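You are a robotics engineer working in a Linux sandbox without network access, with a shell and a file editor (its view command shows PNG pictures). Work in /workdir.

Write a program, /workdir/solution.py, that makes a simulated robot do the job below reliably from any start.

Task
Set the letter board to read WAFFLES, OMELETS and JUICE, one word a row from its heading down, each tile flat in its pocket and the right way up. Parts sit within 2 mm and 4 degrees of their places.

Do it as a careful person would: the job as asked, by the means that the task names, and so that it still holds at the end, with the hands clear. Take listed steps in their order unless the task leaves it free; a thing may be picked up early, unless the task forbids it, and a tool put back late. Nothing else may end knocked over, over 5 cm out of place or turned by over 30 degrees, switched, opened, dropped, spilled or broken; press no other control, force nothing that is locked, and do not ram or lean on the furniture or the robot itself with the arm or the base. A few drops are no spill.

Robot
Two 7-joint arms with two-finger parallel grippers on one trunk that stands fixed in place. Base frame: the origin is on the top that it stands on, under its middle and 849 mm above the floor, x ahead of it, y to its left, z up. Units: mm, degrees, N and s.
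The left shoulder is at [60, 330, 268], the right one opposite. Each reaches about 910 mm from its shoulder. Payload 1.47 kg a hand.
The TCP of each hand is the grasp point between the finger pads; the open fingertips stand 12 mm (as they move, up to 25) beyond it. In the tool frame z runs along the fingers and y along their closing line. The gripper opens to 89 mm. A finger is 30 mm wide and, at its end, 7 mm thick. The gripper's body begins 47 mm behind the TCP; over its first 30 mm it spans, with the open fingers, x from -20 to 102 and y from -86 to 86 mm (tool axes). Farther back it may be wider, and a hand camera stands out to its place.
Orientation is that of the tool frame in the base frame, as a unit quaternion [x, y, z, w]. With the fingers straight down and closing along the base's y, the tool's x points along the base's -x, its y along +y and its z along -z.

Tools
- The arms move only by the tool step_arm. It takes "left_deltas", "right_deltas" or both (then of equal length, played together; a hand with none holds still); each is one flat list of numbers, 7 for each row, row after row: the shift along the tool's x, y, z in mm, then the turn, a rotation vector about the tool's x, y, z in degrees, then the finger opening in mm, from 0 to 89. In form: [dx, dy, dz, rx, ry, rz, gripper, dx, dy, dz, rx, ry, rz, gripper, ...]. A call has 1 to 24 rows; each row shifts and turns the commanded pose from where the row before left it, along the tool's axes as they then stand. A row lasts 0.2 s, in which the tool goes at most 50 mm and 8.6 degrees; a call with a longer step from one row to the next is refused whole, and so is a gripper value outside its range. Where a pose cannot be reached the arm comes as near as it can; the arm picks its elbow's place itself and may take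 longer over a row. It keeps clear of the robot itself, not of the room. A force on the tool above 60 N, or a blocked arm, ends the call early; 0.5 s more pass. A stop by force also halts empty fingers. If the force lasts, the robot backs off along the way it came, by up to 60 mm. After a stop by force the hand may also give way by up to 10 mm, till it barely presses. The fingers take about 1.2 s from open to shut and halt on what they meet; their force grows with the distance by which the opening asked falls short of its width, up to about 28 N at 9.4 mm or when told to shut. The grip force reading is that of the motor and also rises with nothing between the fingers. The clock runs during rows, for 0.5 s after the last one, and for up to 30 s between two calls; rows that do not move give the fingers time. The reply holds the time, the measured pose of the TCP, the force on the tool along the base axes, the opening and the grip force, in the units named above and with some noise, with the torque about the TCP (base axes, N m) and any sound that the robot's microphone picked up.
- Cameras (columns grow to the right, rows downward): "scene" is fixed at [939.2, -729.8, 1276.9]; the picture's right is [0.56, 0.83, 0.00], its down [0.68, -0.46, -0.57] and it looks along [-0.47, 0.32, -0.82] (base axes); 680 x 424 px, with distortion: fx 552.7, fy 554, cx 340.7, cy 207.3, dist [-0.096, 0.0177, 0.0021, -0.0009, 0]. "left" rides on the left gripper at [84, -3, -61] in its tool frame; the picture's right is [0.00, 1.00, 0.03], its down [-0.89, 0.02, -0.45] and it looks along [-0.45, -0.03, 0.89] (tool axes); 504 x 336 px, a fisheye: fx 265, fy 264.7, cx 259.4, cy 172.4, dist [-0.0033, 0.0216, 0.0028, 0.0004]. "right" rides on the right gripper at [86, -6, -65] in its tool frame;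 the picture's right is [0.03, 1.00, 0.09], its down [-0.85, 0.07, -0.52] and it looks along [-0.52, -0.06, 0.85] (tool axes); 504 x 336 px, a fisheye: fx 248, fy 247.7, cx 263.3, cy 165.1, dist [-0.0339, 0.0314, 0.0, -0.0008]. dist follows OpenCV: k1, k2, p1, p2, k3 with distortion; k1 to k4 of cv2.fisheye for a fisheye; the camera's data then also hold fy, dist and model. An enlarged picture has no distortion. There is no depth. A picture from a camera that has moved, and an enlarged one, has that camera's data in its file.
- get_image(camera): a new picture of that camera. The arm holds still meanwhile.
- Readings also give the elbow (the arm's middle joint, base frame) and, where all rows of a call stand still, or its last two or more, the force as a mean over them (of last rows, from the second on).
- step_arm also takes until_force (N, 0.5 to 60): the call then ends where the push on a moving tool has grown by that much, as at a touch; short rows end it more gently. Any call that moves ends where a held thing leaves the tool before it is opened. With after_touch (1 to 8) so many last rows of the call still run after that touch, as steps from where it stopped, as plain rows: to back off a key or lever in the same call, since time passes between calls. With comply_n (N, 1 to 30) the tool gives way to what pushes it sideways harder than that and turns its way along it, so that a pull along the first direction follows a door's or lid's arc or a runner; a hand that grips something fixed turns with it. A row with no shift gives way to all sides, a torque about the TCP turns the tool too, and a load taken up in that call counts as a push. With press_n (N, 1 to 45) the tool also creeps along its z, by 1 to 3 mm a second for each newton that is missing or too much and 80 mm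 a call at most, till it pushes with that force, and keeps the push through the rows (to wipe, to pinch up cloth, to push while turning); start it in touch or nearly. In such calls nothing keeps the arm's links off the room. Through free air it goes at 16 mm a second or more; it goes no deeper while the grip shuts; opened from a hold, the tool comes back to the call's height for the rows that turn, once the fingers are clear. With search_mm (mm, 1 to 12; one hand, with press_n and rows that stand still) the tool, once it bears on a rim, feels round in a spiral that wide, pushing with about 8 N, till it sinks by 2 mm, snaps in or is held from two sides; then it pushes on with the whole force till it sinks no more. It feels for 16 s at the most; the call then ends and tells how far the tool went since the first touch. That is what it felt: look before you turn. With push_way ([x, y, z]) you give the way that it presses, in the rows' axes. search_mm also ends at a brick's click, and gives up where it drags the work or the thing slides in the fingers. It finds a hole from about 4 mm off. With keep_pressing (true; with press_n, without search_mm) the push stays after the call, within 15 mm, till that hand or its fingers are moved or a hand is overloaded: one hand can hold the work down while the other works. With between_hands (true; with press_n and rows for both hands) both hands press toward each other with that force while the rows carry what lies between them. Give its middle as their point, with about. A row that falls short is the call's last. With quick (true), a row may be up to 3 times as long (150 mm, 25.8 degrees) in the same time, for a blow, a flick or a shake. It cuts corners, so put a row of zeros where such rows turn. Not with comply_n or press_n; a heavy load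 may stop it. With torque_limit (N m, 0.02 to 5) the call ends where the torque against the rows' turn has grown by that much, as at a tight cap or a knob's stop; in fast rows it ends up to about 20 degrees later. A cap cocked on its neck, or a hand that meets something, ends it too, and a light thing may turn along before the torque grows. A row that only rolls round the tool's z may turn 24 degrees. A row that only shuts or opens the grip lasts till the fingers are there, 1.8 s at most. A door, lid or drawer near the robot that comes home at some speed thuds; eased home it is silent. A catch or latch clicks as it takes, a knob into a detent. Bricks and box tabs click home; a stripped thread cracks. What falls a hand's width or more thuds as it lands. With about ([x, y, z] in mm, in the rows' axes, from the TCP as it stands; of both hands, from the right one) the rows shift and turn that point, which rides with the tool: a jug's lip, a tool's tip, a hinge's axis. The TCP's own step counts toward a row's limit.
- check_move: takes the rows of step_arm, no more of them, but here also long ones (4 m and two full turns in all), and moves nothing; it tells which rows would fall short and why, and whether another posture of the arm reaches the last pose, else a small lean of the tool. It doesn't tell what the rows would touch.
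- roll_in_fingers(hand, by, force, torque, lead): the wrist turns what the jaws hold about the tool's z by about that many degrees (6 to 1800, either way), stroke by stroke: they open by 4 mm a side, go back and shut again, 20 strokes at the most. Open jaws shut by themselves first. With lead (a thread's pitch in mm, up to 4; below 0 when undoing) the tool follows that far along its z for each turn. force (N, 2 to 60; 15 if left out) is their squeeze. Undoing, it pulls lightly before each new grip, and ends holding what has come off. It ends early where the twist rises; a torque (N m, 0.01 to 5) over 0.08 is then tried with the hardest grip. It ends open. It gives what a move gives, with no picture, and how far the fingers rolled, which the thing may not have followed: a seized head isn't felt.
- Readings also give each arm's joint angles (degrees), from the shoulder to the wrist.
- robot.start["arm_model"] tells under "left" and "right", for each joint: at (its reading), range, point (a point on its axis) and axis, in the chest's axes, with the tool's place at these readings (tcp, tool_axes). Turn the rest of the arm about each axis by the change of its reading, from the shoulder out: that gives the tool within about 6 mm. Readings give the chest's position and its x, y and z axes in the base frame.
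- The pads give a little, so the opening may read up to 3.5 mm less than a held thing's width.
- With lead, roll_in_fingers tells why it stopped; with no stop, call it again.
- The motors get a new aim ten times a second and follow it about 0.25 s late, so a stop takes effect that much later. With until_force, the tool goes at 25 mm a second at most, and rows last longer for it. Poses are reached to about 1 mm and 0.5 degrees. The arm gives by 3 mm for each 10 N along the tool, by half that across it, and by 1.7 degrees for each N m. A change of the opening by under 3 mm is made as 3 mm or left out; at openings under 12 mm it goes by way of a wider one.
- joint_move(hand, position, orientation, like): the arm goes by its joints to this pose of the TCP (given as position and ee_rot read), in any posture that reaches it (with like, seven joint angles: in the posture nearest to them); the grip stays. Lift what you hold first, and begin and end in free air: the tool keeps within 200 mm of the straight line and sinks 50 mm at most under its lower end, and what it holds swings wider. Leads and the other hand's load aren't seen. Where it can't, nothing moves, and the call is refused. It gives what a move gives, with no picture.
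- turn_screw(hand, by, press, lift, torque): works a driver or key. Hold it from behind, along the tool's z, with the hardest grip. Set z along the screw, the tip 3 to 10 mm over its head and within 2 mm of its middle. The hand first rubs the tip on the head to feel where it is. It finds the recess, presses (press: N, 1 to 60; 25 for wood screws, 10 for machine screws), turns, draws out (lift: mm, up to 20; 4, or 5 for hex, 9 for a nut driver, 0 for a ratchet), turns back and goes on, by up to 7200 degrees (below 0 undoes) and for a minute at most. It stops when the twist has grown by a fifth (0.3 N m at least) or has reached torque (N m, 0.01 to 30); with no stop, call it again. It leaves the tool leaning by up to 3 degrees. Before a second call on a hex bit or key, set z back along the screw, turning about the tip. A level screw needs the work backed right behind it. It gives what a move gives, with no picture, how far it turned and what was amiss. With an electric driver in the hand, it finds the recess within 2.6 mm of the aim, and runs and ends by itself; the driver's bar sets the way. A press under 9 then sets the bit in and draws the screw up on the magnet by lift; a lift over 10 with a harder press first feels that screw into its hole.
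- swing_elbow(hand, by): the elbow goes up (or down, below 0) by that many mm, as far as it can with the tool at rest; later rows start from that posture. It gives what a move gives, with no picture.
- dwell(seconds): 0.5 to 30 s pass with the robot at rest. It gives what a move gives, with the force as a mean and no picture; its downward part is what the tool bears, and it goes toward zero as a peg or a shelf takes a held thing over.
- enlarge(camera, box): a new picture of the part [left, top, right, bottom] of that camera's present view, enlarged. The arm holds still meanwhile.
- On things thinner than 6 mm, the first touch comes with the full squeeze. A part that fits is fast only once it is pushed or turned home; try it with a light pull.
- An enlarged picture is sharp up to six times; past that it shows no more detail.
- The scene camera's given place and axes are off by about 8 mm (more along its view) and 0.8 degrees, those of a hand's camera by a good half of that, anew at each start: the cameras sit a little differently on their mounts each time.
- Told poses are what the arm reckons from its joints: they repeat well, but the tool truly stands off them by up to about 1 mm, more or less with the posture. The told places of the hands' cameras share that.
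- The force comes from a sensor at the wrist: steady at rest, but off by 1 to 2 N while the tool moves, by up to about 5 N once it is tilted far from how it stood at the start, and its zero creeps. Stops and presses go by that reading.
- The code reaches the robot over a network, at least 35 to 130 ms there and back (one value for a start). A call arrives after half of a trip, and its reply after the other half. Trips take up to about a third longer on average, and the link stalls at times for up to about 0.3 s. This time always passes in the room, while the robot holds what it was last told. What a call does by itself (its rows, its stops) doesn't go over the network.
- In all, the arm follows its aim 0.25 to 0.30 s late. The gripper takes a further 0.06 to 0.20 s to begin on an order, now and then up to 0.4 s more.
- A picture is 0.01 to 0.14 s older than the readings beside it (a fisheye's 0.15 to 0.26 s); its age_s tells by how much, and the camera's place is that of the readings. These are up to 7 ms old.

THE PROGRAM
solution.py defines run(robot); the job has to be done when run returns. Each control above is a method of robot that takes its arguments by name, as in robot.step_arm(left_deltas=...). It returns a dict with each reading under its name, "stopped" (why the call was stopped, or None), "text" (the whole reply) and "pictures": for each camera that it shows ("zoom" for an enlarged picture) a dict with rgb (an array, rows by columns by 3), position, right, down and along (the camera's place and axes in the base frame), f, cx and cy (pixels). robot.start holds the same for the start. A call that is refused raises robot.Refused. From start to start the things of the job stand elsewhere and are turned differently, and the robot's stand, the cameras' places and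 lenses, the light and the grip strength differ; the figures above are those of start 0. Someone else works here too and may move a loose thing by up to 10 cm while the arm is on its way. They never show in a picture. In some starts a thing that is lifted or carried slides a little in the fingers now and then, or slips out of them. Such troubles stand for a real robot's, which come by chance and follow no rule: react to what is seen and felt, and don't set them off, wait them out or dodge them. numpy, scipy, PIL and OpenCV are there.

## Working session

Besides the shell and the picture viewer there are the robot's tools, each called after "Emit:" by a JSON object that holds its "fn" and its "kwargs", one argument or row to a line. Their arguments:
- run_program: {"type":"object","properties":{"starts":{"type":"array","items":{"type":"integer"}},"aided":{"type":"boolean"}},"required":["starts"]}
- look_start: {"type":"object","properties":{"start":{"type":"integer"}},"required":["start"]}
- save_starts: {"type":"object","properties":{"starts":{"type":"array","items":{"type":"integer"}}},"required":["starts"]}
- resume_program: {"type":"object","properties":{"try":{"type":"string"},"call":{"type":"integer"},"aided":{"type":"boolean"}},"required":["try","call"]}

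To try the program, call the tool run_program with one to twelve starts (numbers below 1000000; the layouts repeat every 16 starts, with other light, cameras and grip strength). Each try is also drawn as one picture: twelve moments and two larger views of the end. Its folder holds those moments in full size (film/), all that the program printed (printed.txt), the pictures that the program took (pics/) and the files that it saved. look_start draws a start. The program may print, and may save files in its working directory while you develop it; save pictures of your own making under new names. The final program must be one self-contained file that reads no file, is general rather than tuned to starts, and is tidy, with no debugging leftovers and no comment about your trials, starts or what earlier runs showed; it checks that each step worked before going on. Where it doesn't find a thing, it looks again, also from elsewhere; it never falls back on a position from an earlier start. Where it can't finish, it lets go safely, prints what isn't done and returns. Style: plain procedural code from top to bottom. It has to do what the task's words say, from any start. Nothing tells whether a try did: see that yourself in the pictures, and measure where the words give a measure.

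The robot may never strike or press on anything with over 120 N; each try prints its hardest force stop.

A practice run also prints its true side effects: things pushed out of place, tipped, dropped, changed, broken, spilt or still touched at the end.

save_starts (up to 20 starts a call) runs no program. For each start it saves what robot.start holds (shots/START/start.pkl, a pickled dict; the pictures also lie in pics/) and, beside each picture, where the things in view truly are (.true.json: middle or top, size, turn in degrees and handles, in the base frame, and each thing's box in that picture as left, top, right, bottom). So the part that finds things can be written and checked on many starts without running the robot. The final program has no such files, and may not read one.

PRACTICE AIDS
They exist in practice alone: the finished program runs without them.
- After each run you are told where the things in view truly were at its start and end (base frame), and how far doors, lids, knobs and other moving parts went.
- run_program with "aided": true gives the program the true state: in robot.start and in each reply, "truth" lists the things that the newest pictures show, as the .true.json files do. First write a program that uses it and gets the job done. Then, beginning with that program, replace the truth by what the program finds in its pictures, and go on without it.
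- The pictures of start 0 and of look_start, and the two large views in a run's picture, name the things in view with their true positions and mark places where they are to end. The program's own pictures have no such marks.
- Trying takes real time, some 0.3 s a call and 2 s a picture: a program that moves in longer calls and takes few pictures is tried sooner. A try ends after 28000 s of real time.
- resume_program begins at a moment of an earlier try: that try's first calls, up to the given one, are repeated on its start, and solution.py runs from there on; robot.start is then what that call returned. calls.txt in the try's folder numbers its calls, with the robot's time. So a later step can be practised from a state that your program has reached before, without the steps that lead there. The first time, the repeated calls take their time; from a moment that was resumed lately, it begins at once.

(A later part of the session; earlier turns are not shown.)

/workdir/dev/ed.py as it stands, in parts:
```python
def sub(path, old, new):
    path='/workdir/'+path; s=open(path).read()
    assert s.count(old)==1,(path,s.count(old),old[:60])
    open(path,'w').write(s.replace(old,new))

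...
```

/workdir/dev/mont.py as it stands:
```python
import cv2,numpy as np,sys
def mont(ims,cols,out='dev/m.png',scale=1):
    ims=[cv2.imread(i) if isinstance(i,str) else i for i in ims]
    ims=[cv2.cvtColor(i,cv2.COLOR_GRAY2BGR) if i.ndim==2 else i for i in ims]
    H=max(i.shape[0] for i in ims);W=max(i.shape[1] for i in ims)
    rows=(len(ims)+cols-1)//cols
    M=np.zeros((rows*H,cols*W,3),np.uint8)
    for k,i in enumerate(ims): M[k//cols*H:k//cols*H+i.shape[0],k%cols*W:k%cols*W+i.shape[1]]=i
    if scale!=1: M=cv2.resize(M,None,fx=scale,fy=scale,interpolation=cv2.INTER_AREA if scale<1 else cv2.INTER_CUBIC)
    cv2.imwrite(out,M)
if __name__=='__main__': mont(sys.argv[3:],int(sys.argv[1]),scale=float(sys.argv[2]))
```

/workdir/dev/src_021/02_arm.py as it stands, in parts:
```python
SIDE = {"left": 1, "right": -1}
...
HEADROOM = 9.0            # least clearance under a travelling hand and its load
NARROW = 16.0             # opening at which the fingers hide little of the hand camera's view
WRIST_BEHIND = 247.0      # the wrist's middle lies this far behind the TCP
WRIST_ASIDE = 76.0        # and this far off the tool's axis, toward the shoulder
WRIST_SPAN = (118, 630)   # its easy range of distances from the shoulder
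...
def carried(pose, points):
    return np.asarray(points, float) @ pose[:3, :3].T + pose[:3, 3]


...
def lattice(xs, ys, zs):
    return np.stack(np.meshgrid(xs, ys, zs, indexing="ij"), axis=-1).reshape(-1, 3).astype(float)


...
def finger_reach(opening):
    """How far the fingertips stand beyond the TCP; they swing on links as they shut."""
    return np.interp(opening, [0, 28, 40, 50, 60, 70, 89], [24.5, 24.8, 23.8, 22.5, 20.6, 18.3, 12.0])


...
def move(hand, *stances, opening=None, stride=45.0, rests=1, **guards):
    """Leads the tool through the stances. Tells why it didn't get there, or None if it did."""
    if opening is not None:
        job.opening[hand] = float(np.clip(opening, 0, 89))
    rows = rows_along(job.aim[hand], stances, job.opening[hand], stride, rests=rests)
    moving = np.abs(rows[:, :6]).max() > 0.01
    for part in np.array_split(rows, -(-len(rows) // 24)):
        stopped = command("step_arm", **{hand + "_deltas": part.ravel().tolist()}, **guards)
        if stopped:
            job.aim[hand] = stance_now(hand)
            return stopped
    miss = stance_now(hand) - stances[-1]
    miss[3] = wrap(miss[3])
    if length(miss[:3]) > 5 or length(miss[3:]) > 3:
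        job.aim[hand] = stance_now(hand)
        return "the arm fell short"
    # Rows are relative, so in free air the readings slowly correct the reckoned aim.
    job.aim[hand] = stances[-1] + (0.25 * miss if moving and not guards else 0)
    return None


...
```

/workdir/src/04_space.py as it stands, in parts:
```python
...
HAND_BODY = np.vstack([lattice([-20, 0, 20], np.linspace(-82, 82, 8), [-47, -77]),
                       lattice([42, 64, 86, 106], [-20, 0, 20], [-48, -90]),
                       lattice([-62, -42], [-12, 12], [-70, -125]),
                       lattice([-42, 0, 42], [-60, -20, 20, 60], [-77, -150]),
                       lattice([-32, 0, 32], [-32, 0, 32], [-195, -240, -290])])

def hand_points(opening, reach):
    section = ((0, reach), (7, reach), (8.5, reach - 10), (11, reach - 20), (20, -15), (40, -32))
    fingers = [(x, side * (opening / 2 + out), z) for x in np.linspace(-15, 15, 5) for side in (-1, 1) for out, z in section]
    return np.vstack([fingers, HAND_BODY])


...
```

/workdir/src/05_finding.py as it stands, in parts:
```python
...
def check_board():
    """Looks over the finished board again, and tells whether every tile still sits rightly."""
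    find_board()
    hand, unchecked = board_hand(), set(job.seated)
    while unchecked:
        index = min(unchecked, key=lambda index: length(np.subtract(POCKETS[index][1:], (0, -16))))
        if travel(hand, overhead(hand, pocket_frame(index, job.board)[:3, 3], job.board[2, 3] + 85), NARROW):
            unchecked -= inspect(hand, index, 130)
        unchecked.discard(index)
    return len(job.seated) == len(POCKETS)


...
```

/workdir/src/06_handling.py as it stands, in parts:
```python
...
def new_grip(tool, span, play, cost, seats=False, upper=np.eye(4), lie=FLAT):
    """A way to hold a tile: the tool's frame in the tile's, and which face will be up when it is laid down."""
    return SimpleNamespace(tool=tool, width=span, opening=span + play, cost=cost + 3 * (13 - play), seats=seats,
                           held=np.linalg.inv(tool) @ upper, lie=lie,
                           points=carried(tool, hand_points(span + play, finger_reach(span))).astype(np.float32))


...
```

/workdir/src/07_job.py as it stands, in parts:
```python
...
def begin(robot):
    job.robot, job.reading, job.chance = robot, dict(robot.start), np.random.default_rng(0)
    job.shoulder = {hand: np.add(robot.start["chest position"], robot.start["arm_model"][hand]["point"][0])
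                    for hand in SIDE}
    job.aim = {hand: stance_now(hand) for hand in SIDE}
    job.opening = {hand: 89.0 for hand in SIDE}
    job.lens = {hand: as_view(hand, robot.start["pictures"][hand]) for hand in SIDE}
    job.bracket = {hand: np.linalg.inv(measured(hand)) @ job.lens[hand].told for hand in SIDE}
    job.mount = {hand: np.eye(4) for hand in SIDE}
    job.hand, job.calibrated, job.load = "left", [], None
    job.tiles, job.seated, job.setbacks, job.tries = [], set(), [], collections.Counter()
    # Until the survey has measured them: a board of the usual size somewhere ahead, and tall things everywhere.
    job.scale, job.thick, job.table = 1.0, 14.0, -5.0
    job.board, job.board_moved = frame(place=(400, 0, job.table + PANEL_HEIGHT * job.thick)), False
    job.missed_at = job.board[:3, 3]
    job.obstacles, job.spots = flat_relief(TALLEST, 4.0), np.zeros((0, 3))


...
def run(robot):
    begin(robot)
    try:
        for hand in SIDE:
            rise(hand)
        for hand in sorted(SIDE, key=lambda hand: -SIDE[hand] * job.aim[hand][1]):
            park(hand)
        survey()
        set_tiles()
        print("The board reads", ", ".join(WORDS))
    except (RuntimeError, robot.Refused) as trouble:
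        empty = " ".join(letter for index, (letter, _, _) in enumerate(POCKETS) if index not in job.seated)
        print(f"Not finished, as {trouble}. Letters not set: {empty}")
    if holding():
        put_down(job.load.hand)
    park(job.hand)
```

```bash
cd /workdir && ls runs/023_start106 runs/023_start106/film; ls runs/023_start106/pics | tail -30; cat dev/lib.py | head -40
```

```text
runs/023_start106:
calls.txt
film
film.png
log.pkl
pics
printed.txt
solution.py

runs/023_start106/film:
00_0s.png
01_40s.png
02_77s.png
03_102s.png
04_179s.png
05_264s.png
06_385s.png
07_538s.png
08_742s.png
09_874s.png
10_1024s.png
11_1165s.png
898_zoom.json
898_zoom.png
902_zoom.json
902_zoom.png
903_zoom.json
903_zoom.png
904_zoom.json
904_zoom.png
905_zoom.json
905_zoom.png
906_zoom.json
906_zoom.png
907_zoom.json
907_zoom.png
913_zoom.json
913_zoom.png
918_zoom.json
918_zoom.png
923_zoom.json
923_zoom.png
927_zoom.json
927_zoom.png
931_zoom.json
931_zoom.png
935_zoom.json
935_zoom.png
939_zoom.json
939_zoom.png
943_zoom.json
943_zoom.png
import os
os.environ['OMP_NUM_THREADS']='1';os.environ['OPENBLAS_NUM_THREADS']='1'
import glob,pickle,sys,time
sys.path.insert(0,'/workdir/dev')
from mont import mont
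for f in sorted(glob.glob('/workdir/src/*.py')): exec(compile(open(f).read(),f,'exec'))
np.set_printoptions(suppress=True,linewidth=200,precision=2)
RUNS={int(d.split('start')[1]):d for d in glob.glob('/workdir/runs/00[89]_start*')}
def load(n):
    T,wide,zooms,cal,br=pickle.load(open(RUNS[n]+'/log.pkl','rb'))
    for v in wide+zooms+cal: v.opening=16
    for v in wide[:3]: v.opening=89
    job.bracket=br; job.mount={c:np.eye(4) for c in('scene','left','right')}; job.thick=14.; job.seated={}; job.scale=1
    job.shoulder={'left':np.array([60,330,268.]),'right':np.array([60,-330,268.])}
    return T,wide,zooms,cal
import json
def pic(path,camera,opening=40):
    d=json.load(open(path[:-4]+'.json')); d['rgb']=cv2.imread(path)[...,::-1]
    job.reading={camera+'_gripper_width':opening}
    return as_view(camera,d)
```

```bash
cd /workdir && python - <<'E'
import sys; sys.path.insert(0,'dev')
from mont import mont
import cv2
ims=[cv2.imread(f'runs/023_start106/pics/{n}_zoom.png') for n in (923,927,931,935,939,943)]
print([i.shape for i in ims])
mont(ims,3,'/tmp/m.png',0.7)
E
tail -32 runs/023_start106/calls.txt | cut -c1-200
```

```text
[(504, 504, 3), (504, 504, 3), (504, 504, 3), (504, 504, 3), (504, 504, 3), (504, 504, 3)]
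863 1130.8 s step_arm
864 1132.0 s step_arm
865 1132.0 s enlarge
866 1132.5 s check_move
867 1137.1 s step_arm
868 1138.3 s step_arm
869 1138.6 s enlarge
870 1138.9 s check_move
871 1141.0 s step_arm
872 1143.1 s step_arm
873 1143.1 s enlarge
874 1143.4 s check_move
875 1144.4 s step_arm
876 1145.6 s step_arm
877 1145.7 s enlarge
878 1146.1 s check_move
879 1148.2 s step_arm
880 1149.4 s step_arm
881 1149.5 s enlarge
882 1149.9 s check_move
883 1152.1 s step_arm
884 1153.2 s step_arm
885 1153.3 s enlarge
886 1153.8 s check_move
887 1155.9 s step_arm
888 1157.1 s step_arm
889 1157.2 s enlarge
890 1157.6 s check_move
891 1159.7 s step_arm
892 1161.9 s step_arm
893 1163.1 s step_arm
894 1164.5 s joint_move
```

View /tmp/m.png

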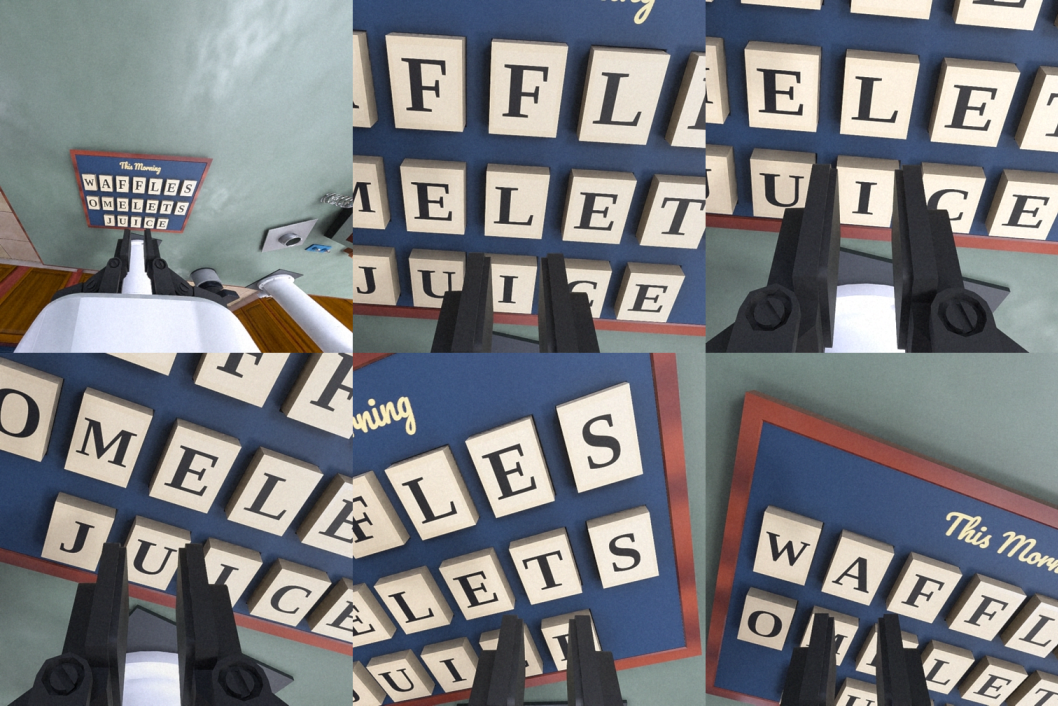

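```bash
cd /workdir && awk -F'[][s]' '$2>=985 && $2<=1245' runs/023_start101/printed.txt | cut -c1-220; echo; awk -F'[][s]' '$2>=865 && $2<=1230' runs/023_start103/printed.txt | grep -v -E "  board |  pocket " | cut -c1-220
```

```text
[990s/1287] take U [360.  216.2   7.8   0.    0.  -86.3] right grip [ -4.   0.  16. 180.  -0.   0.] 36 49 pocket 15 cost 44 nope 0 [ 86.  45. -34.  85.  27.  59. -48.]
[1006s/1302]   lifted right [85. 85. 81. 56. 56. 56. 56. 56. 56. 56.] LOAD
[1006s/1303]   held [-0.31 -0.12 -0.47  0.06  0.09 -0.09] 36.4
[1006s/1304]   board 0.9 229 [ 0.06  0.03 -0.05  0.09 -0.05 -0.08]
[1006s/1304]   pocket 0.82 55 [-0.06  0.05 -0.21  0.    0.   -0.01]
[1025s/1325]   insert dz 0.19 drift [0.4 0.8 0. ]  [  0.38   0.07 -10.08   0.07  -0.08  -0.13]
[1029s/1329]   seated 15 U 0.995 [ 0.53 -0.04  0.07  0.04 -0.09 -0.05] tries 8 side 180
[1042s/1338]  elbow 194 -> 0 [-99.0, -218.9, 494.0] [48.9, -322.2, 565.0] [ 125.6  -483.6   320.6    61.16   -0.06   -0.06] [-35. -13.   0. 100.   0.  93.   0.] None
[1052s/1346] take L [292.9 358.6   8.5   0.    0.  -50.3] left grip [-16.   0.  16.  -0.  -0.   0.] 36 49 pocket 10 cost 133 nope 0 [-11. -36.   1. 175.   1.  41. -61.]
[1068s/1361]   lifted left [85. 85. 56. 56. 56. 56. 56. 56. 56. 56.] LOAD
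[1068s/1362]   held [-0.25 -0.23 -1.32  0.39 -0.46 -0.19] 36.4
[1068s/1363]   board 0.79 152 [ 1.27 -2.03 -0.16  0.05  0.02  0.2 ]
[1068s/1363]   pocket 0.9 39 [ 0.03  0.2  -0.13 -0.   -0.   -0.01]
[1074s/1370]   insert dz 5.2 drift [ 0.2 -0.1 -0. ] RIM [-0.44 -0.25 -5.05 -0.2  -0.08  0.07]
[1091s/1400]   SEARCH 17.2 [ 0.1  -0.5  -0.5  -1.06 -0.17  0.15] [1.1, 0.4, 3.6] None
[1091s/1400]   NOT SUNK
[1095s/1404]   held [-0.06  0.18  0.04 -0.03  0.02  0.03] 36.4
[1095s/1405]   board 0.81 149 [ 0.11 -0.1  -0.02  0.08 -0.04 -0.06]
[1095s/1405]   pocket 0.85 39 [-0.01  0.17 -0.13 -0.   -0.   -0.02]
[1099s/1410]   insert dz 5.49 drift [ 0.4 -0.3  0. ] RIM [-0.13 -0.45 -4.76  0.1  -0.04  0.35]
[1117s/1439]   SEARCH 17.3 [ 0.2   0.4  -0.5   0.89 -0.25  0.07] [-2.7, 1.0, 6.2] None
[1117s/1439]   NOT SUNK
[1120s/1443]   held [-0.15  0.24  0.24 -0.03 -0.04 -0.  ] 36.4
[1120s/1444]   board 0.83 168 [-0.31 -0.1   0.47 -0.03  0.03  0.06]
[1120s/1444]   pocket 0.92 38 [ 0.12  0.17 -0.08  0.   -0.   -0.01]
[1129s/1454]   insert dz 5.53 drift [ 0.  -0.8 -0. ] RIM [-0.59 -0.16 -4.76  0.05  0.08 -0.19]
[1146s/1484]   SEARCH 17.2 [-0.8  -0.2  -0.6  -1.06  0.16  0.01] [0.1, -0.4, 2.2] None
[1146s/1484]   NOT SUNK
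[1149s/1488]   held [ 0.37 -0.3  -0.29  0.07 -0.06 -0.04] 36.4
[1149s/1489]   board 0.81 150 [ 0.05 -0.46 -0.09  0.05  0.01 -0.  ]
[1149s/1489]   pocket 0.79 39 [ 0.04  0.16 -0.12  0.   -0.   -0.  ]
[1162s/1502]   insert dz 5.74 drift [ 0.4 -0.3  0. ] RIM [-0.5  -0.19 -4.53  0.13  0.02  0.09]
[1179s/1531]   SEARCH 17.3 [-1.   -0.2  -0.9  -0.49 -0.15 -0.17] [1.5, -0.1, 2.5] None
[1179s/1531]   NOT SUNK
[1192s/1546] PUT DOWN left [378.4  -54.3   79.    85.22  -0.38  -0.58]
[1205s/1555]  elbow 151 -> 2 [32.1, 127.1, 484.2] [49.3, 319.9, 564.9] [  9.2  614.1  331.2  -50.41   0.38   0.58] [-36. -13.   1. 100.   0.  92.  -0.] None
[1216s/1564] take L [380.1 -39.1   7.    0.    0.   85. ] left grip [ 0.  0. 16.  0. -0.  0.] 36 49 pocket 10 cost 12 nope 0 [-72. -33. 118. 121.  39.  49. 107.]
[1228s/1574]   held [ 0.31 -0.1  -0.37 -0.02 -0.34  0.13] 36.4
[1228s/1575]   board 0.83 146 [ 0.02  0.07  0.27  0.09  0.04 -0.  ]
[1228s/1575]   pocket 0.82 38 [ 0.    0.1  -0.13  0.   -0.   -0.01]
[1232s/1580]   insert dz 4.0 drift [ 0.7 -0.3  0. ] RIM [-0.04 -0.72 -6.27  0.04  0.07  0.11]

[875s/1111] take E [335.5 298.7  12.3   0.    0.   88.3] left grip [ 0.  0. 14.  0. -0.  0.] 37 50 pocket 18 cost 104 nope 0 [-34. -30.  47. 164.  33.  42.  71.]
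[890s/1126]   lifted left [90. 90. 63. 63. 63. 63. 63. 63. 63. 63.] LOAD
[890s/1127]   held [ 0.46  0.16 -0.37  0.17 -0.36  0.11] 36.9
[896s/1134]   insert dz 0.46 drift [ 0.1 -0.1 -0. ]  [  0.28   0.34 -11.32   0.09  -0.12   0.05]
[899s/1138]   seated 18 E 0.994 [-0.23  0.27  0.23 -0.09 -0.17 -0.02] tries 1 side 0
[900s/1139]  elbow 134 -> 32 [235.0, 298.1, 506.0] [145.9, 248.0, 541.1] [-0.2  -0.4   0.8  -0.    0.08 -0.08] [ 32.  14.  28. 125. -10.  43. -20.] None
[921s/1156] take A [194.5 297.8  12.9   0.    0.  179.8] right grip [-16.   0.  14. 180.  -0.   0.] 37 50 pocket 1 cost 101 nope 0 [ 54.  48.  34.  78. -28.  62.  92.]
[935s/1170]   lifted right [58. 60. 60. 77. 89. 91. 92. 63. 64. 63.] LOAD
[935s/1171]   held [-0.46 -0.19  1.23  0.24  0.01 -0.14] 36.9
[946s/1184]   insert dz 9.38 drift [0.  0.3 0. ] RIM [-0.42 -0.27 -2.3  -0.18 -0.38 -0.11]
[946s/1184]   NOT SUNK
[949s/1188]   held [ 0.1  -0.09 -0.36 -0.03 -0.03 -0.04] 36.9
[954s/1194]   insert dz 9.39 drift [ 0.2  0.  -0. ] RIM [ 0.17  0.35 -2.39 -0.11 -0.01 -0.27]
[954s/1194]   NOT SUNK
[957s/1199]   held [-0.15  0.07  0.43 -0.    0.02  0.08] 36.9
[970s/1213]   insert dz 9.14 drift [0.2 0.7 0. ] RIM [-0.54  0.19 -2.68 -0.03  0.09  0.09]
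[970s/1213]   NOT SUNK
[973s/1217]   held [-0.24  0.05 -0.42  0.14  0.1   0.06] 36.9
[978s/1223]   insert dz 8.98 drift [ 0.1  0.3 -0. ] RIM [-0.21  0.05 -2.75  0.18 -0.22 -0.14]
[978s/1223]   NOT SUNK
[989s/1235] PUT DOWN right [180.3   54.7   81.3   90.32   0.16   0.32]
[994s/1240] take A [180.2  39.2  12.8   0.    0.  -89.9] right grip [  0.   0.  14. 180.  -0.   0.] 37 50 pocket 1 cost 11 nope 0 [-21.   9.  92. 144. -15.  38.  -7.]
[1005s/1252]   held [-0.29 -0.12 -0.31  0.38  0.05  0.01] 36.9
[1013s/1261]   insert dz 0.39 drift [ 0.    1.   -0.16]  [ -0.95  -0.04 -11.4   -0.19  -0.02  -0.07]
[1016s/1265]   seated 1 A 0.995 [ 0.33 -0.32  0.27  0.08 -0.32  0.06] tries 2 side 180
[1018s/1266]  elbow 106 -> 18 [246.9, -270.1, 492.1] [176.9, -215.9, 516.0] [ 0.    0.    0.2  -0.    0.08  0.08] [ 41.  23.  10. 110.  -5.  48. -39.] None
[1028s/1275] take M [154.6 364.4  12.5   0.    0.  -17.1] right grip [ 17.   0.  14.   0. -15.   0.] 37 50 pocket None cost 224 nope 1 [74. 56.  4. 58. 13. 66. 88.]
[1030s/1277] MOVE STOP right the arm fell short goal [170.65 359.5   26.35 -17.11 -15.    -0.  ] now [173.3  358.2   58.1  -17.19 -15.21  -0.09] [67.6, 58.4, 15.8, 59.4, 2.0, 62.4, 92.2] 50.0
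[1030s/1277]   PICK TOUCH [ 2.65 -1.3  31.75 -0.08 -0.21 -0.09] [-1.1, 0.1, 0.2]
[1035s/1281] PICK FAIL M 50.0
[1037s/1283]  elbow 98 -> 44 [226.0, -83.2, 266.1] [171.8, -77.1, 378.9] [-0.2  0.1  0.5  0.   0.   0. ] [ 61.  59.  29.  58. -11.  65.  98.] None
[1050s/1294] take M [154.5 364.2  12.6   0.    0.  -17.2] right grip [ 22.  -0.  14. 180.  45.   0.] 37 50 pocket None cost 321 nope 4 [ 38.  83.  73.  55. -28.  71. -85.]
[1053s/1297] MOVE STOP right the arm fell short goal [175.89 357.57  26.97 162.83  45.     0.  ] now [178.7  356.8   43.1  162.84  45.02   0.27] [39.0, 86.0, 71.0, 54.2, -29.0, 68.5, -86.5] 50.0
[1053s/1297]   PICK TOUCH [ 2.81 -0.77 16.13  0.    0.02  0.27] [-0.5, -0.1, -0.2]
[1057s/1300] PICK FAIL M 50.0
[1059s/1301]  elbow 93 -> 38 [263.1, -114.2, 291.0] [214.0, -89.8, 352.9] [-0.1   0.    0.5  -0.09  0.01 -0.09] [  52.   64.   28.   56.   21.   69. -104.] None
[1067s/1307] MOVE STOP right the arm fell short goal [ 387.66 -559.33  410.    -35.      0.      0.  ] now [ 391.4  -560.2   406.2   -34.69    0.08    0.51] [-42.8, -12.8, 6.5, 101.0, 1.9, 91.6, -1.7] 50.0
[1067s/1307] TRAVEL FAIL right [ 387.66 -559.33  410.    -35.      0.      0.  ] [ 391.4  -560.2   406.2   -34.69    0.08    0.51]
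[1077s/1316] take M [153.9 365.   12.1   0.    0.  -17.1] left grip [  1.   1.  14.  39. -30.   0.] 47 60 pocket None cost 417 nope 1 [-25. -33.   4. 172.   2.  70.  -2.]
[1096s/1333] PUT DOWN left [388.4  368.6   81.7   45.46 -29.99   0.12]
[1104s/1340] take M [380.9 360.7  11.9   0.    0.    6.7] left grip [ 0.  0. 14.  0. -0.  0.] 37 50 pocket 8 cost 11 nope 0 [-14. -12.   9. 158.   4.  35.  -1.]
[1116s/1352]   held [-0.55  0.01  0.19  0.16 -0.14 -0.11] 36.9
[1121s/1358]   insert dz 0.47 drift [ 0.3 -0.1 -0. ]  [  0.12   0.41 -11.31  -0.15   0.19   0.17]
[1124s/1362]   seated 8 M 0.991 [ 0.16  0.55  0.41 -0.11 -0.15  0.14] tries 1 side 0
[1132s/1368] take L [ 43.2 234.8  12.3   0.    0.   22.9] left grip [ -0. -19.  16. -90. -30.   0.] 29 42 pocket None cost 250 nope 0 [ 43. -41.  43. 170.  29.  78. -11.]
[1150s/1385] PUT DOWN left [183.2   31.7   82.9  -84.93 -30.11   0.1 ]
[1158s/1391] take L [180.7  57.8  12.1   0.    0.    5.4] left grip [ 0.  0. 14.  0. -0.  0.] 37 50 pocket 10 cost 11 nope 0 [ 28. -22.  42. 161.  25.  38.  53.]
[1170s/1403]   held [ 0.59  0.01  0.25 -0.02 -0.17  0.04] 36.9
[1175s/1410]   insert dz 0.33 drift [-0.2  -0.1  -0.08]  [  0.13  -0.03 -11.45   0.06  -0.09  -0.27]
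[1179s/1413]   seated 10 L 0.994 [-0.12 -0.   -0.01 -0.02 -0.12 -0.23] tries 1 side 0
[1184s/1418] find board [367.36   5.2   13.86   0.     0.   -86.57]
[1189s/1422]   seated 10 L 0.986 [ 0.45  0.04  0.6   0.06  0.18 -0.41] tries 1 side 39
[1193s/1426]   seated 9 E 0.984 [ 0.35  0.41  0.88  0.16 -0.19 -0.05] tries 1 side 42
[1197s/1430]   NOT SEATED 16 I 0.994 [-1.62 -1.55 -2.11 -3.05 -3.67  1.52] tries 1 side 32
[1197s/1430] INSPECT FAIL 16
[1201s/1434]   seated 15 U 0.985 [-0.38 -0.51  0.55  0.18  0.01 -0.08] tries 1 side 36
[1205s/1438]   seated 5 E 0.986 [ 0.18  0.14  0.78  0.27  0.08 -0.13] tries 1 side 38
[1209s/1442]   seated 14 J 0.987 [-0.46 -0.18  0.49 -0.01  0.03 -0.28] tries 1 side 40
[1213s/1445]   seated 0 W 0.986 [-0.31  0.32  0.78  0.39  0.14 -0.13] tries 1 side 56
[1222s/1452] end 19 115 checks
```

```bash
cd /workdir && grep -E "(seated|SEATED) (7 O|16 I)" runs/023_*/printed.txt runs/022_*/printed.txt | cut -c5-190; grep -h -E "NOT SEATED" runs/023_*/printed.txt | cut -c1-160; awk -F'[][s]' '$2>=365 && $2<=420' runs/023_start100/printed.txt | cut -c1-200;  awk -F'[][s]' '$2>=415 && $2<=470' runs/023_start102/printed.txt | cut -c1-200
```

```text
/023_start100/printed.txt:[211s/347]   seated 7 O 0.994 [ 0.12  0.15  0.76  0.07 -0.05  0.06] tries 4 side -180
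/023_start100/printed.txt:[316s/465]   seated 16 I 0.994 [-0.03 -0.05  0.98  0.02 -0.3   0.09] tries 4 side -180
/023_start101/printed.txt:[371s/628]   seated 7 O 0.997 [-0.36 -0.08  0.78 -0.04  0.14  0.15] tries 1 side -180
/023_start101/printed.txt:[726s/1021]   seated 16 I 0.998 [-0.57  0.11  0.34 -0.13  0.14 -0.05] tries 4 side -180
/023_start101/printed.txt:[1399s/1747]   seated 7 O 0.995 [-0.62 -0.16  0.8   0.02 -0.06 -0.02] tries 3 side -31
/023_start102/printed.txt:[608s/787]   seated 7 O 0.994 [-0.67 -0.64  1.1  -0.23  0.16 -0.  ] tries 1 side -180
/023_start102/printed.txt:[987s/1156]   seated 16 I 0.995 [ 0.65 -0.13  0.43 -0.02 -0.28  0.05] tries 1 side -180
/023_start103/printed.txt:[428s/649]   seated 16 I 0.995 [-0.44 -0.31  0.25 -0.05 -0.18  0.13] tries 3 side 0
/023_start103/printed.txt:[474s/700]   seated 7 O 0.996 [0.22 0.08 0.16 0.02 0.11 0.08] tries 8 side -180
/023_start103/printed.txt:[1197s/1430]   NOT SEATED 16 I 0.994 [-1.62 -1.55 -2.11 -3.05 -3.67  1.52] tries 1 side 32
/023_start104/printed.txt:[701s/952]   seated 7 O 0.996 [ 0.11  0.56 -0.05  0.    0.03  0.26] tries 1 side -180
/023_start104/printed.txt:[1042s/1293]   seated 16 I 0.995 [-0.24  0.17  0.8  -0.03 -0.05  0.06] tries 3 side 0
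/023_start104/printed.txt:[1057s/1307]   NOT SEATED 16 I 0.995 [  -2.58   -2.31   -6.22    7.95   -5.37 -178.14] tries 3 side 47
/023_start104/printed.txt:[1077s/1326]   seated 7 O 0.992 [-0.16  0.04 -0.95  0.34  0.07  0.2 ] tries 3 side 71
/023_start105/printed.txt:[469s/663]   seated 7 O 0.994 [-0.15 -0.15  1.35  0.05  0.07  0.42] tries 2 side 0
/023_start105/printed.txt:[560s/762]   seated 16 I 0.995 [-0.02 -0.39  0.71 -0.05  0.08  0.02] tries 3 side 180
/023_start106/printed.txt:[771s/1024]   seated 16 I 0.994 [-0.35  0.2   0.64 -0.22  0.25  0.21] tries 3 side 0
/023_start106/printed.txt:[980s/1234]   seated 7 O 0.994 [-0.41  0.22  0.19  0.04 -0.11 -0.05] tries 3 side 0
/023_start107/printed.txt:[429s/628]   seated 7 O 0.994 [-0.07 -0.17  0.52 -0.02 -0.02 -0.1 ] tries 4 side 0
/023_start107/printed.txt:[684s/895]   seated 16 I 0.994 [-0.07 -0.67  0.43  0.06  0.    0.08] tries 5 side 180
/023_start108/printed.txt:[633s/883]   seated 16 I 0.994 [-0.41  0.1   0.85  0.01 -0.15  0.18] tries 3 side -180
/023_start108/printed.txt:[671s/923]   seated 7 O 0.993 [-0.17 -0.1   0.68 -0.08  0.05  0.06] tries 4 side 0
/023_start109/printed.txt:[529s/783]   seated 7 O 0.994 [ 0.65 -0.66  1.   -0.05  0.18  1.32] tries 1 side 1
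/023_start109/printed.txt:[872s/1168]   seated 16 I 0.995 [ 0.31 -0.2   0.59  0.02 -0.13  0.11] tries 1 side 0
/023_start110/printed.txt:[368s/540]   seated 7 O 0.994 [ 0.74 -0.46  0.39  0.04  0.08  0.08] tries 2 side 0
/023_start110/printed.txt:[910s/1124]   seated 16 I 0.995 [ 0.07  0.31  0.74 -0.03 -0.23  0.05] tries 2 side -180
/023_start111/printed.txt:[767s/969]   seated 16 I 0.994 [ 0.4  -0.6   0.37 -0.06 -0.08  0.07] tries 1 side 0
/023_start111/printed.txt:[841s/1046]   seated 7 O 0.994 [ 0.39 -0.41  0.4  -0.08 -0.17 -0.43] tries 1 side -1
/023_start111/printed.txt:[1025s/1228]   seated 7 O 0.994 [ 0.32 -0.23  0.4  -0.12  0.02 -0.5 ] tries 2 side -60
/022_start4/printed.txt:[458s/565]   seated 16 I 0.994 [-0.34  0.24  0.43  0.1  -0.08 -0.31] tries 2 side 180
[398s/559]   NOT SEATED 9 E 0.992 [ 3.18  0.45  1.19 -0.14 -0.16  0.98] tries 4 side 1
[1197s/1430]   NOT SEATED 16 I 0.994 [-1.62 -1.55 -2.11 -3.05 -3.67  1.52] tries 1 side 32
[1057s/1307]   NOT SEATED 16 I 0.995 [  -2.58   -2.31   -6.22    7.95   -5.37 -178.14] tries 3 side 47
[237s/429]   NOT SEATED 6 S 0.992 [ 3.1  -4.05  0.17 -0.04  0.23 -0.96] tries 2 side -3
[372s/527]   held [ 0.8   0.21 -0.67 -0.06 -0.18 -0.2 ] 45.5
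[372s/528]   board 0.72 318 [-0.08 -0.2  -0.12  0.03 -0.01  0.03]
[372s/528]   pocket 0.86 51 [ 0.02  0.04  0.03 -0.   -0.   -0.01]
[383s/540]   insert dz 5.13 drift [ 0.5  0.2 -0. ] RIM [-0.12 -0.55 -6.55 -0.06 -0.02 -0.03]
[394s/555]   SEARCH 11.1 [-1.1   3.2  -4.1   1.05  0.08 -0.08] [0.5, -1.0, 0.8] it sank and bears again, or is held from two sides; the commanded pose is now the measured one
[398s/559]   NOT SEATED 9 E 0.992 [ 3.18  0.45  1.19 -0.14 -0.16  0.98] tries 4 side 1
[398s/559] INSPECT FAIL 9
[406s/566]   board 0.92 586 [ 3.32  0.19  0.51  0.01  0.04 -0.21]
[406s/566] find board [381.8   50.1   16.76   0.     0.    91.32]
[411s/571] TILE NOT THERE E [401.19   0.13  27.11   0.     0.    92.51]
[411s/571] AIM FAIL E
[419s/580] take S [ 417.5 -264.2   14.8    0.     0.   166.8] left grip [   0.    0.   13. -180.   -0.    0.] 46 59 pocket 6 cost 10 nope 0 [54. 56. 10. 57. -9. 68. 50.]
[421s/576]   held [-1.25  0.14  0.73  0.37  0.6   0.11] 39.6
[421s/577]   board 0.91 412 [-1.45  0.36 -0.12 -0.25  0.27 -0.02]
[421s/577]   pocket 0.82 60 [ 0.03  0.02  0.16 -0.    0.    0.04]
[435s/594]   insert dz 3.57 drift [-0.3 -0.8 -0. ] RIM [-0.51  0.01 -7.54 -0.03  0.19  0.02]
[452s/620]   SEARCH 17.3 [ 0.1   0.1   0.    0.49  0.09 -0.24] [0.0, -4.0, 4.5] None
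[452s/620]   NOT SUNK
[456s/625]   held [ 0.92 -0.17 -2.65 -0.43 -0.08 -0.05] 39.6
[456s/626]   board 0.93 406 [ 1.17  0.06 -0.26 -0.31  0.3  -0.17]
[456s/626]   pocket 0.81 63 [ 0.12  0.07  0.11 -0.    0.    0.04]
```

```bash
cd /workdir && cp -r src dev/src_023 && cd dev && python - <<'E'
from ed import *
sub('src/04_space.py','''def hand_points(opening, reach):
    section = ((0, reach), (7, reach), (8.5, reach - 10), (11, reach - 20), (20, -15), (40, -32))
    fingers = [(x, side * (opening / 2 + out), z) for x in np.linspace(-15, 15, 5) for side in (-1, 1) for out, z in section]
    return np.vstack([fingers, HAND_BODY])''','''def hand_points(opening, reach, stroke=0.0):
    """Points on the hand at an opening, and on its fingertips after they have shut by the stroke."""
    section = ((-stroke / 2, reach), (0, reach), (7, reach), (8.5, reach - 10), (11, reach - 20), (20, -15), (40, -32))
    fingers = [lattice(np.linspace(-15, 15, 5), [-opening / 2 - out, opening / 2 + out], [z]) for out, z in section]
    return np.vstack([*fingers, HAND_BODY])''')
sub('src/06_handling.py','''    return SimpleNamespace(tool=tool, width=span, opening=span + play, cost=cost + 3 * (13 - play), seats=seats,
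                           held=np.linalg.inv(tool) @ upper, lie=lie,
                           points=carried(tool, hand_points(span + play, finger_reach(span))).astype(np.float32))''','''    points = carried(tool, hand_points(span + play, finger_reach(span), play)).astype(np.float32)
    return SimpleNamespace(tool=tool, width=span, opening=span + play, cost=cost + 3 * (13 - play), seats=seats,
                           held=np.linalg.inv(tool) @ upper, lie=lie, points=points)''')
sub('src/05_finding.py','job.board[2, 3] + 85), NARROW):','job.board[2, 3] + 85), WIDE):')
sub('src/02_arm.py','''NARROW = 16.0             # opening at which the fingers hide little of the hand camera's view
''','''NARROW = 16.0             # opening at which the fingers hide little of the hand camera's view
WIDE = 89.0               # full opening, at which they hide nothing straight under the hand
''')
sub('src/02_arm.py','np.clip(opening, 0, 89)','np.clip(opening, 0, WIDE)')
sub('src/07_job.py','{hand: 89.0 for hand in SIDE}','{hand: WIDE for hand in SIDE}')
sub('src/07_job.py','except (RuntimeError, robot.Refused) as trouble','except (RuntimeError, ValueError, robot.Refused) as trouble')
E
cd .. && ./build.sh final && awk 'length>120 {print FNR": "length": "$0}' solution.py
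```

```text
1616 solution.py
400: 122:             change = np.linalg.solve(weighted @ slopes + np.diag(spread ** -2), weighted @ offsets - values / spread ** 2)
481: 122:     sight = within(board, eye_of(view)[:3, 3]) - np.concatenate([edges[:, :3] for _, edges in parts]).mean(axis=0) * scale
560: 121:         return [*np.concatenate(seen).ravel() / 4, *values[:6] / [5, 5, 10, 0.6, 0.6, 0.6], (values[8] - height) / doubt]
629: 123:         _, _, stats, centres = cv2.connectedComponentsWithStats(((grey < level * ground) & (ground > 60)).astype(np.uint8))
632: 121:             if 200 < area < 1100 and 26 < max(width, depth) < 62 and all(length(place - other) > 1.5 for other in blots):
668: 124:     darkness = cv2.morphologyEx(cv2.GaussianBlur(sample(image, pixels), (0, 0), 0.5), cv2.MORPH_BLACKHAT, np.ones((15, 15)))
683: 123:         fits = [fit for fit in fits if fit.whole and fit.match > (0.94 if fit.letter == "I" else 0.88) and fit.share > 0.7]
728: 126:         if all(length(project(view, fit.pose[:3, 3]) - project(view, other.pose[:3, 3])) > 24 * fit.zoom for other in blanks):
1007: 126:     return polar_stance(hand, SIDE[hand] * bearing(hand, place), np.clip(distance_to(hand, place), nearest, farthest), height)
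1015: 128:     stances = [(hand, polar_stance(hand, outward, radius, HIGH, pitch)) for hand in SIDE for outward, radius, pitch in OUTLOOKS]
1120: 130:         stances = [overhead(hand, spot, spot[2] + 30) for spot in free_spots(ground, room) if 220 < distance_to(hand, spot) < 650]
1123: 122:             height = feel(hand, (*stance[:2], job.table), stance[3]) if travel(hand, raised(stance, 60), NARROW) else None
1176: 125:     return "".join(letter * (len(open_pockets(letter)) - sum(tile.letter == letter for tile in job.tiles)) for letter in INK)
1215: 124:         found = [other for other in job.tiles if other.letter == tile.letter and length(other.pose[:2, 3] - place[:2]) < 27]
1224: 127:     hands = sorted(SIDE, key=lambda hand: distance_to(hand, place) - 200 * (hand in job.calibrated) - 150 * (hand == job.hand))
1262: 121:     """Looks over the table, calibrates the hands' cameras on the board, and records the tiles and what is in the way."""
1306: 122:             ways, (0, 180), (0, 15, -15, 30, -30, 45, 58), (0, 4, -4, 8, -8, 12, -12, 16, -16), (shallow, deep), (13, 6)):
1363: 125:         plans += [SimpleNamespace(tile=tile, hand=hand, grip=grip, stance=stance, cost=cost, pocket=[None, *pockets][choice])
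1372: 121:         return ease - 30 * np.clip(tile.pose[2, 3] - job.table - job.thick - 4, 0, 20) + 25 * job.tries[tile.letter] ** 2
1454: 124:         if tile.letter == job.load.letter and length(offset[:3, 3]) < 12 and max(tilt_of(offset), abs(yaw_of(offset))) < 12:
1502: 123:         view = close_up(hand, np.vstack([corners_of(pose, (58, 58)) for pose in (pocket, measured(hand) @ job.load.pose)]))
1528: 129:     spots = next((spots for spots in (free_spots(ground, room) for room in (60, 45)) if len(spots) > 20), free_spots(ground, 32))
1530: 126:                       for spot in spots[:500] for yaw in np.arange(0, 360, 40) + job.chance.uniform(0, 40)]).reshape(-1, 4, 4)
1544: 133:         job.tiles.append(SimpleNamespace(letter=load.letter, pose=flat_frame(pose[:3, 3], yaw_of(pose)), lie=load.grip.lie, trust=0))
```

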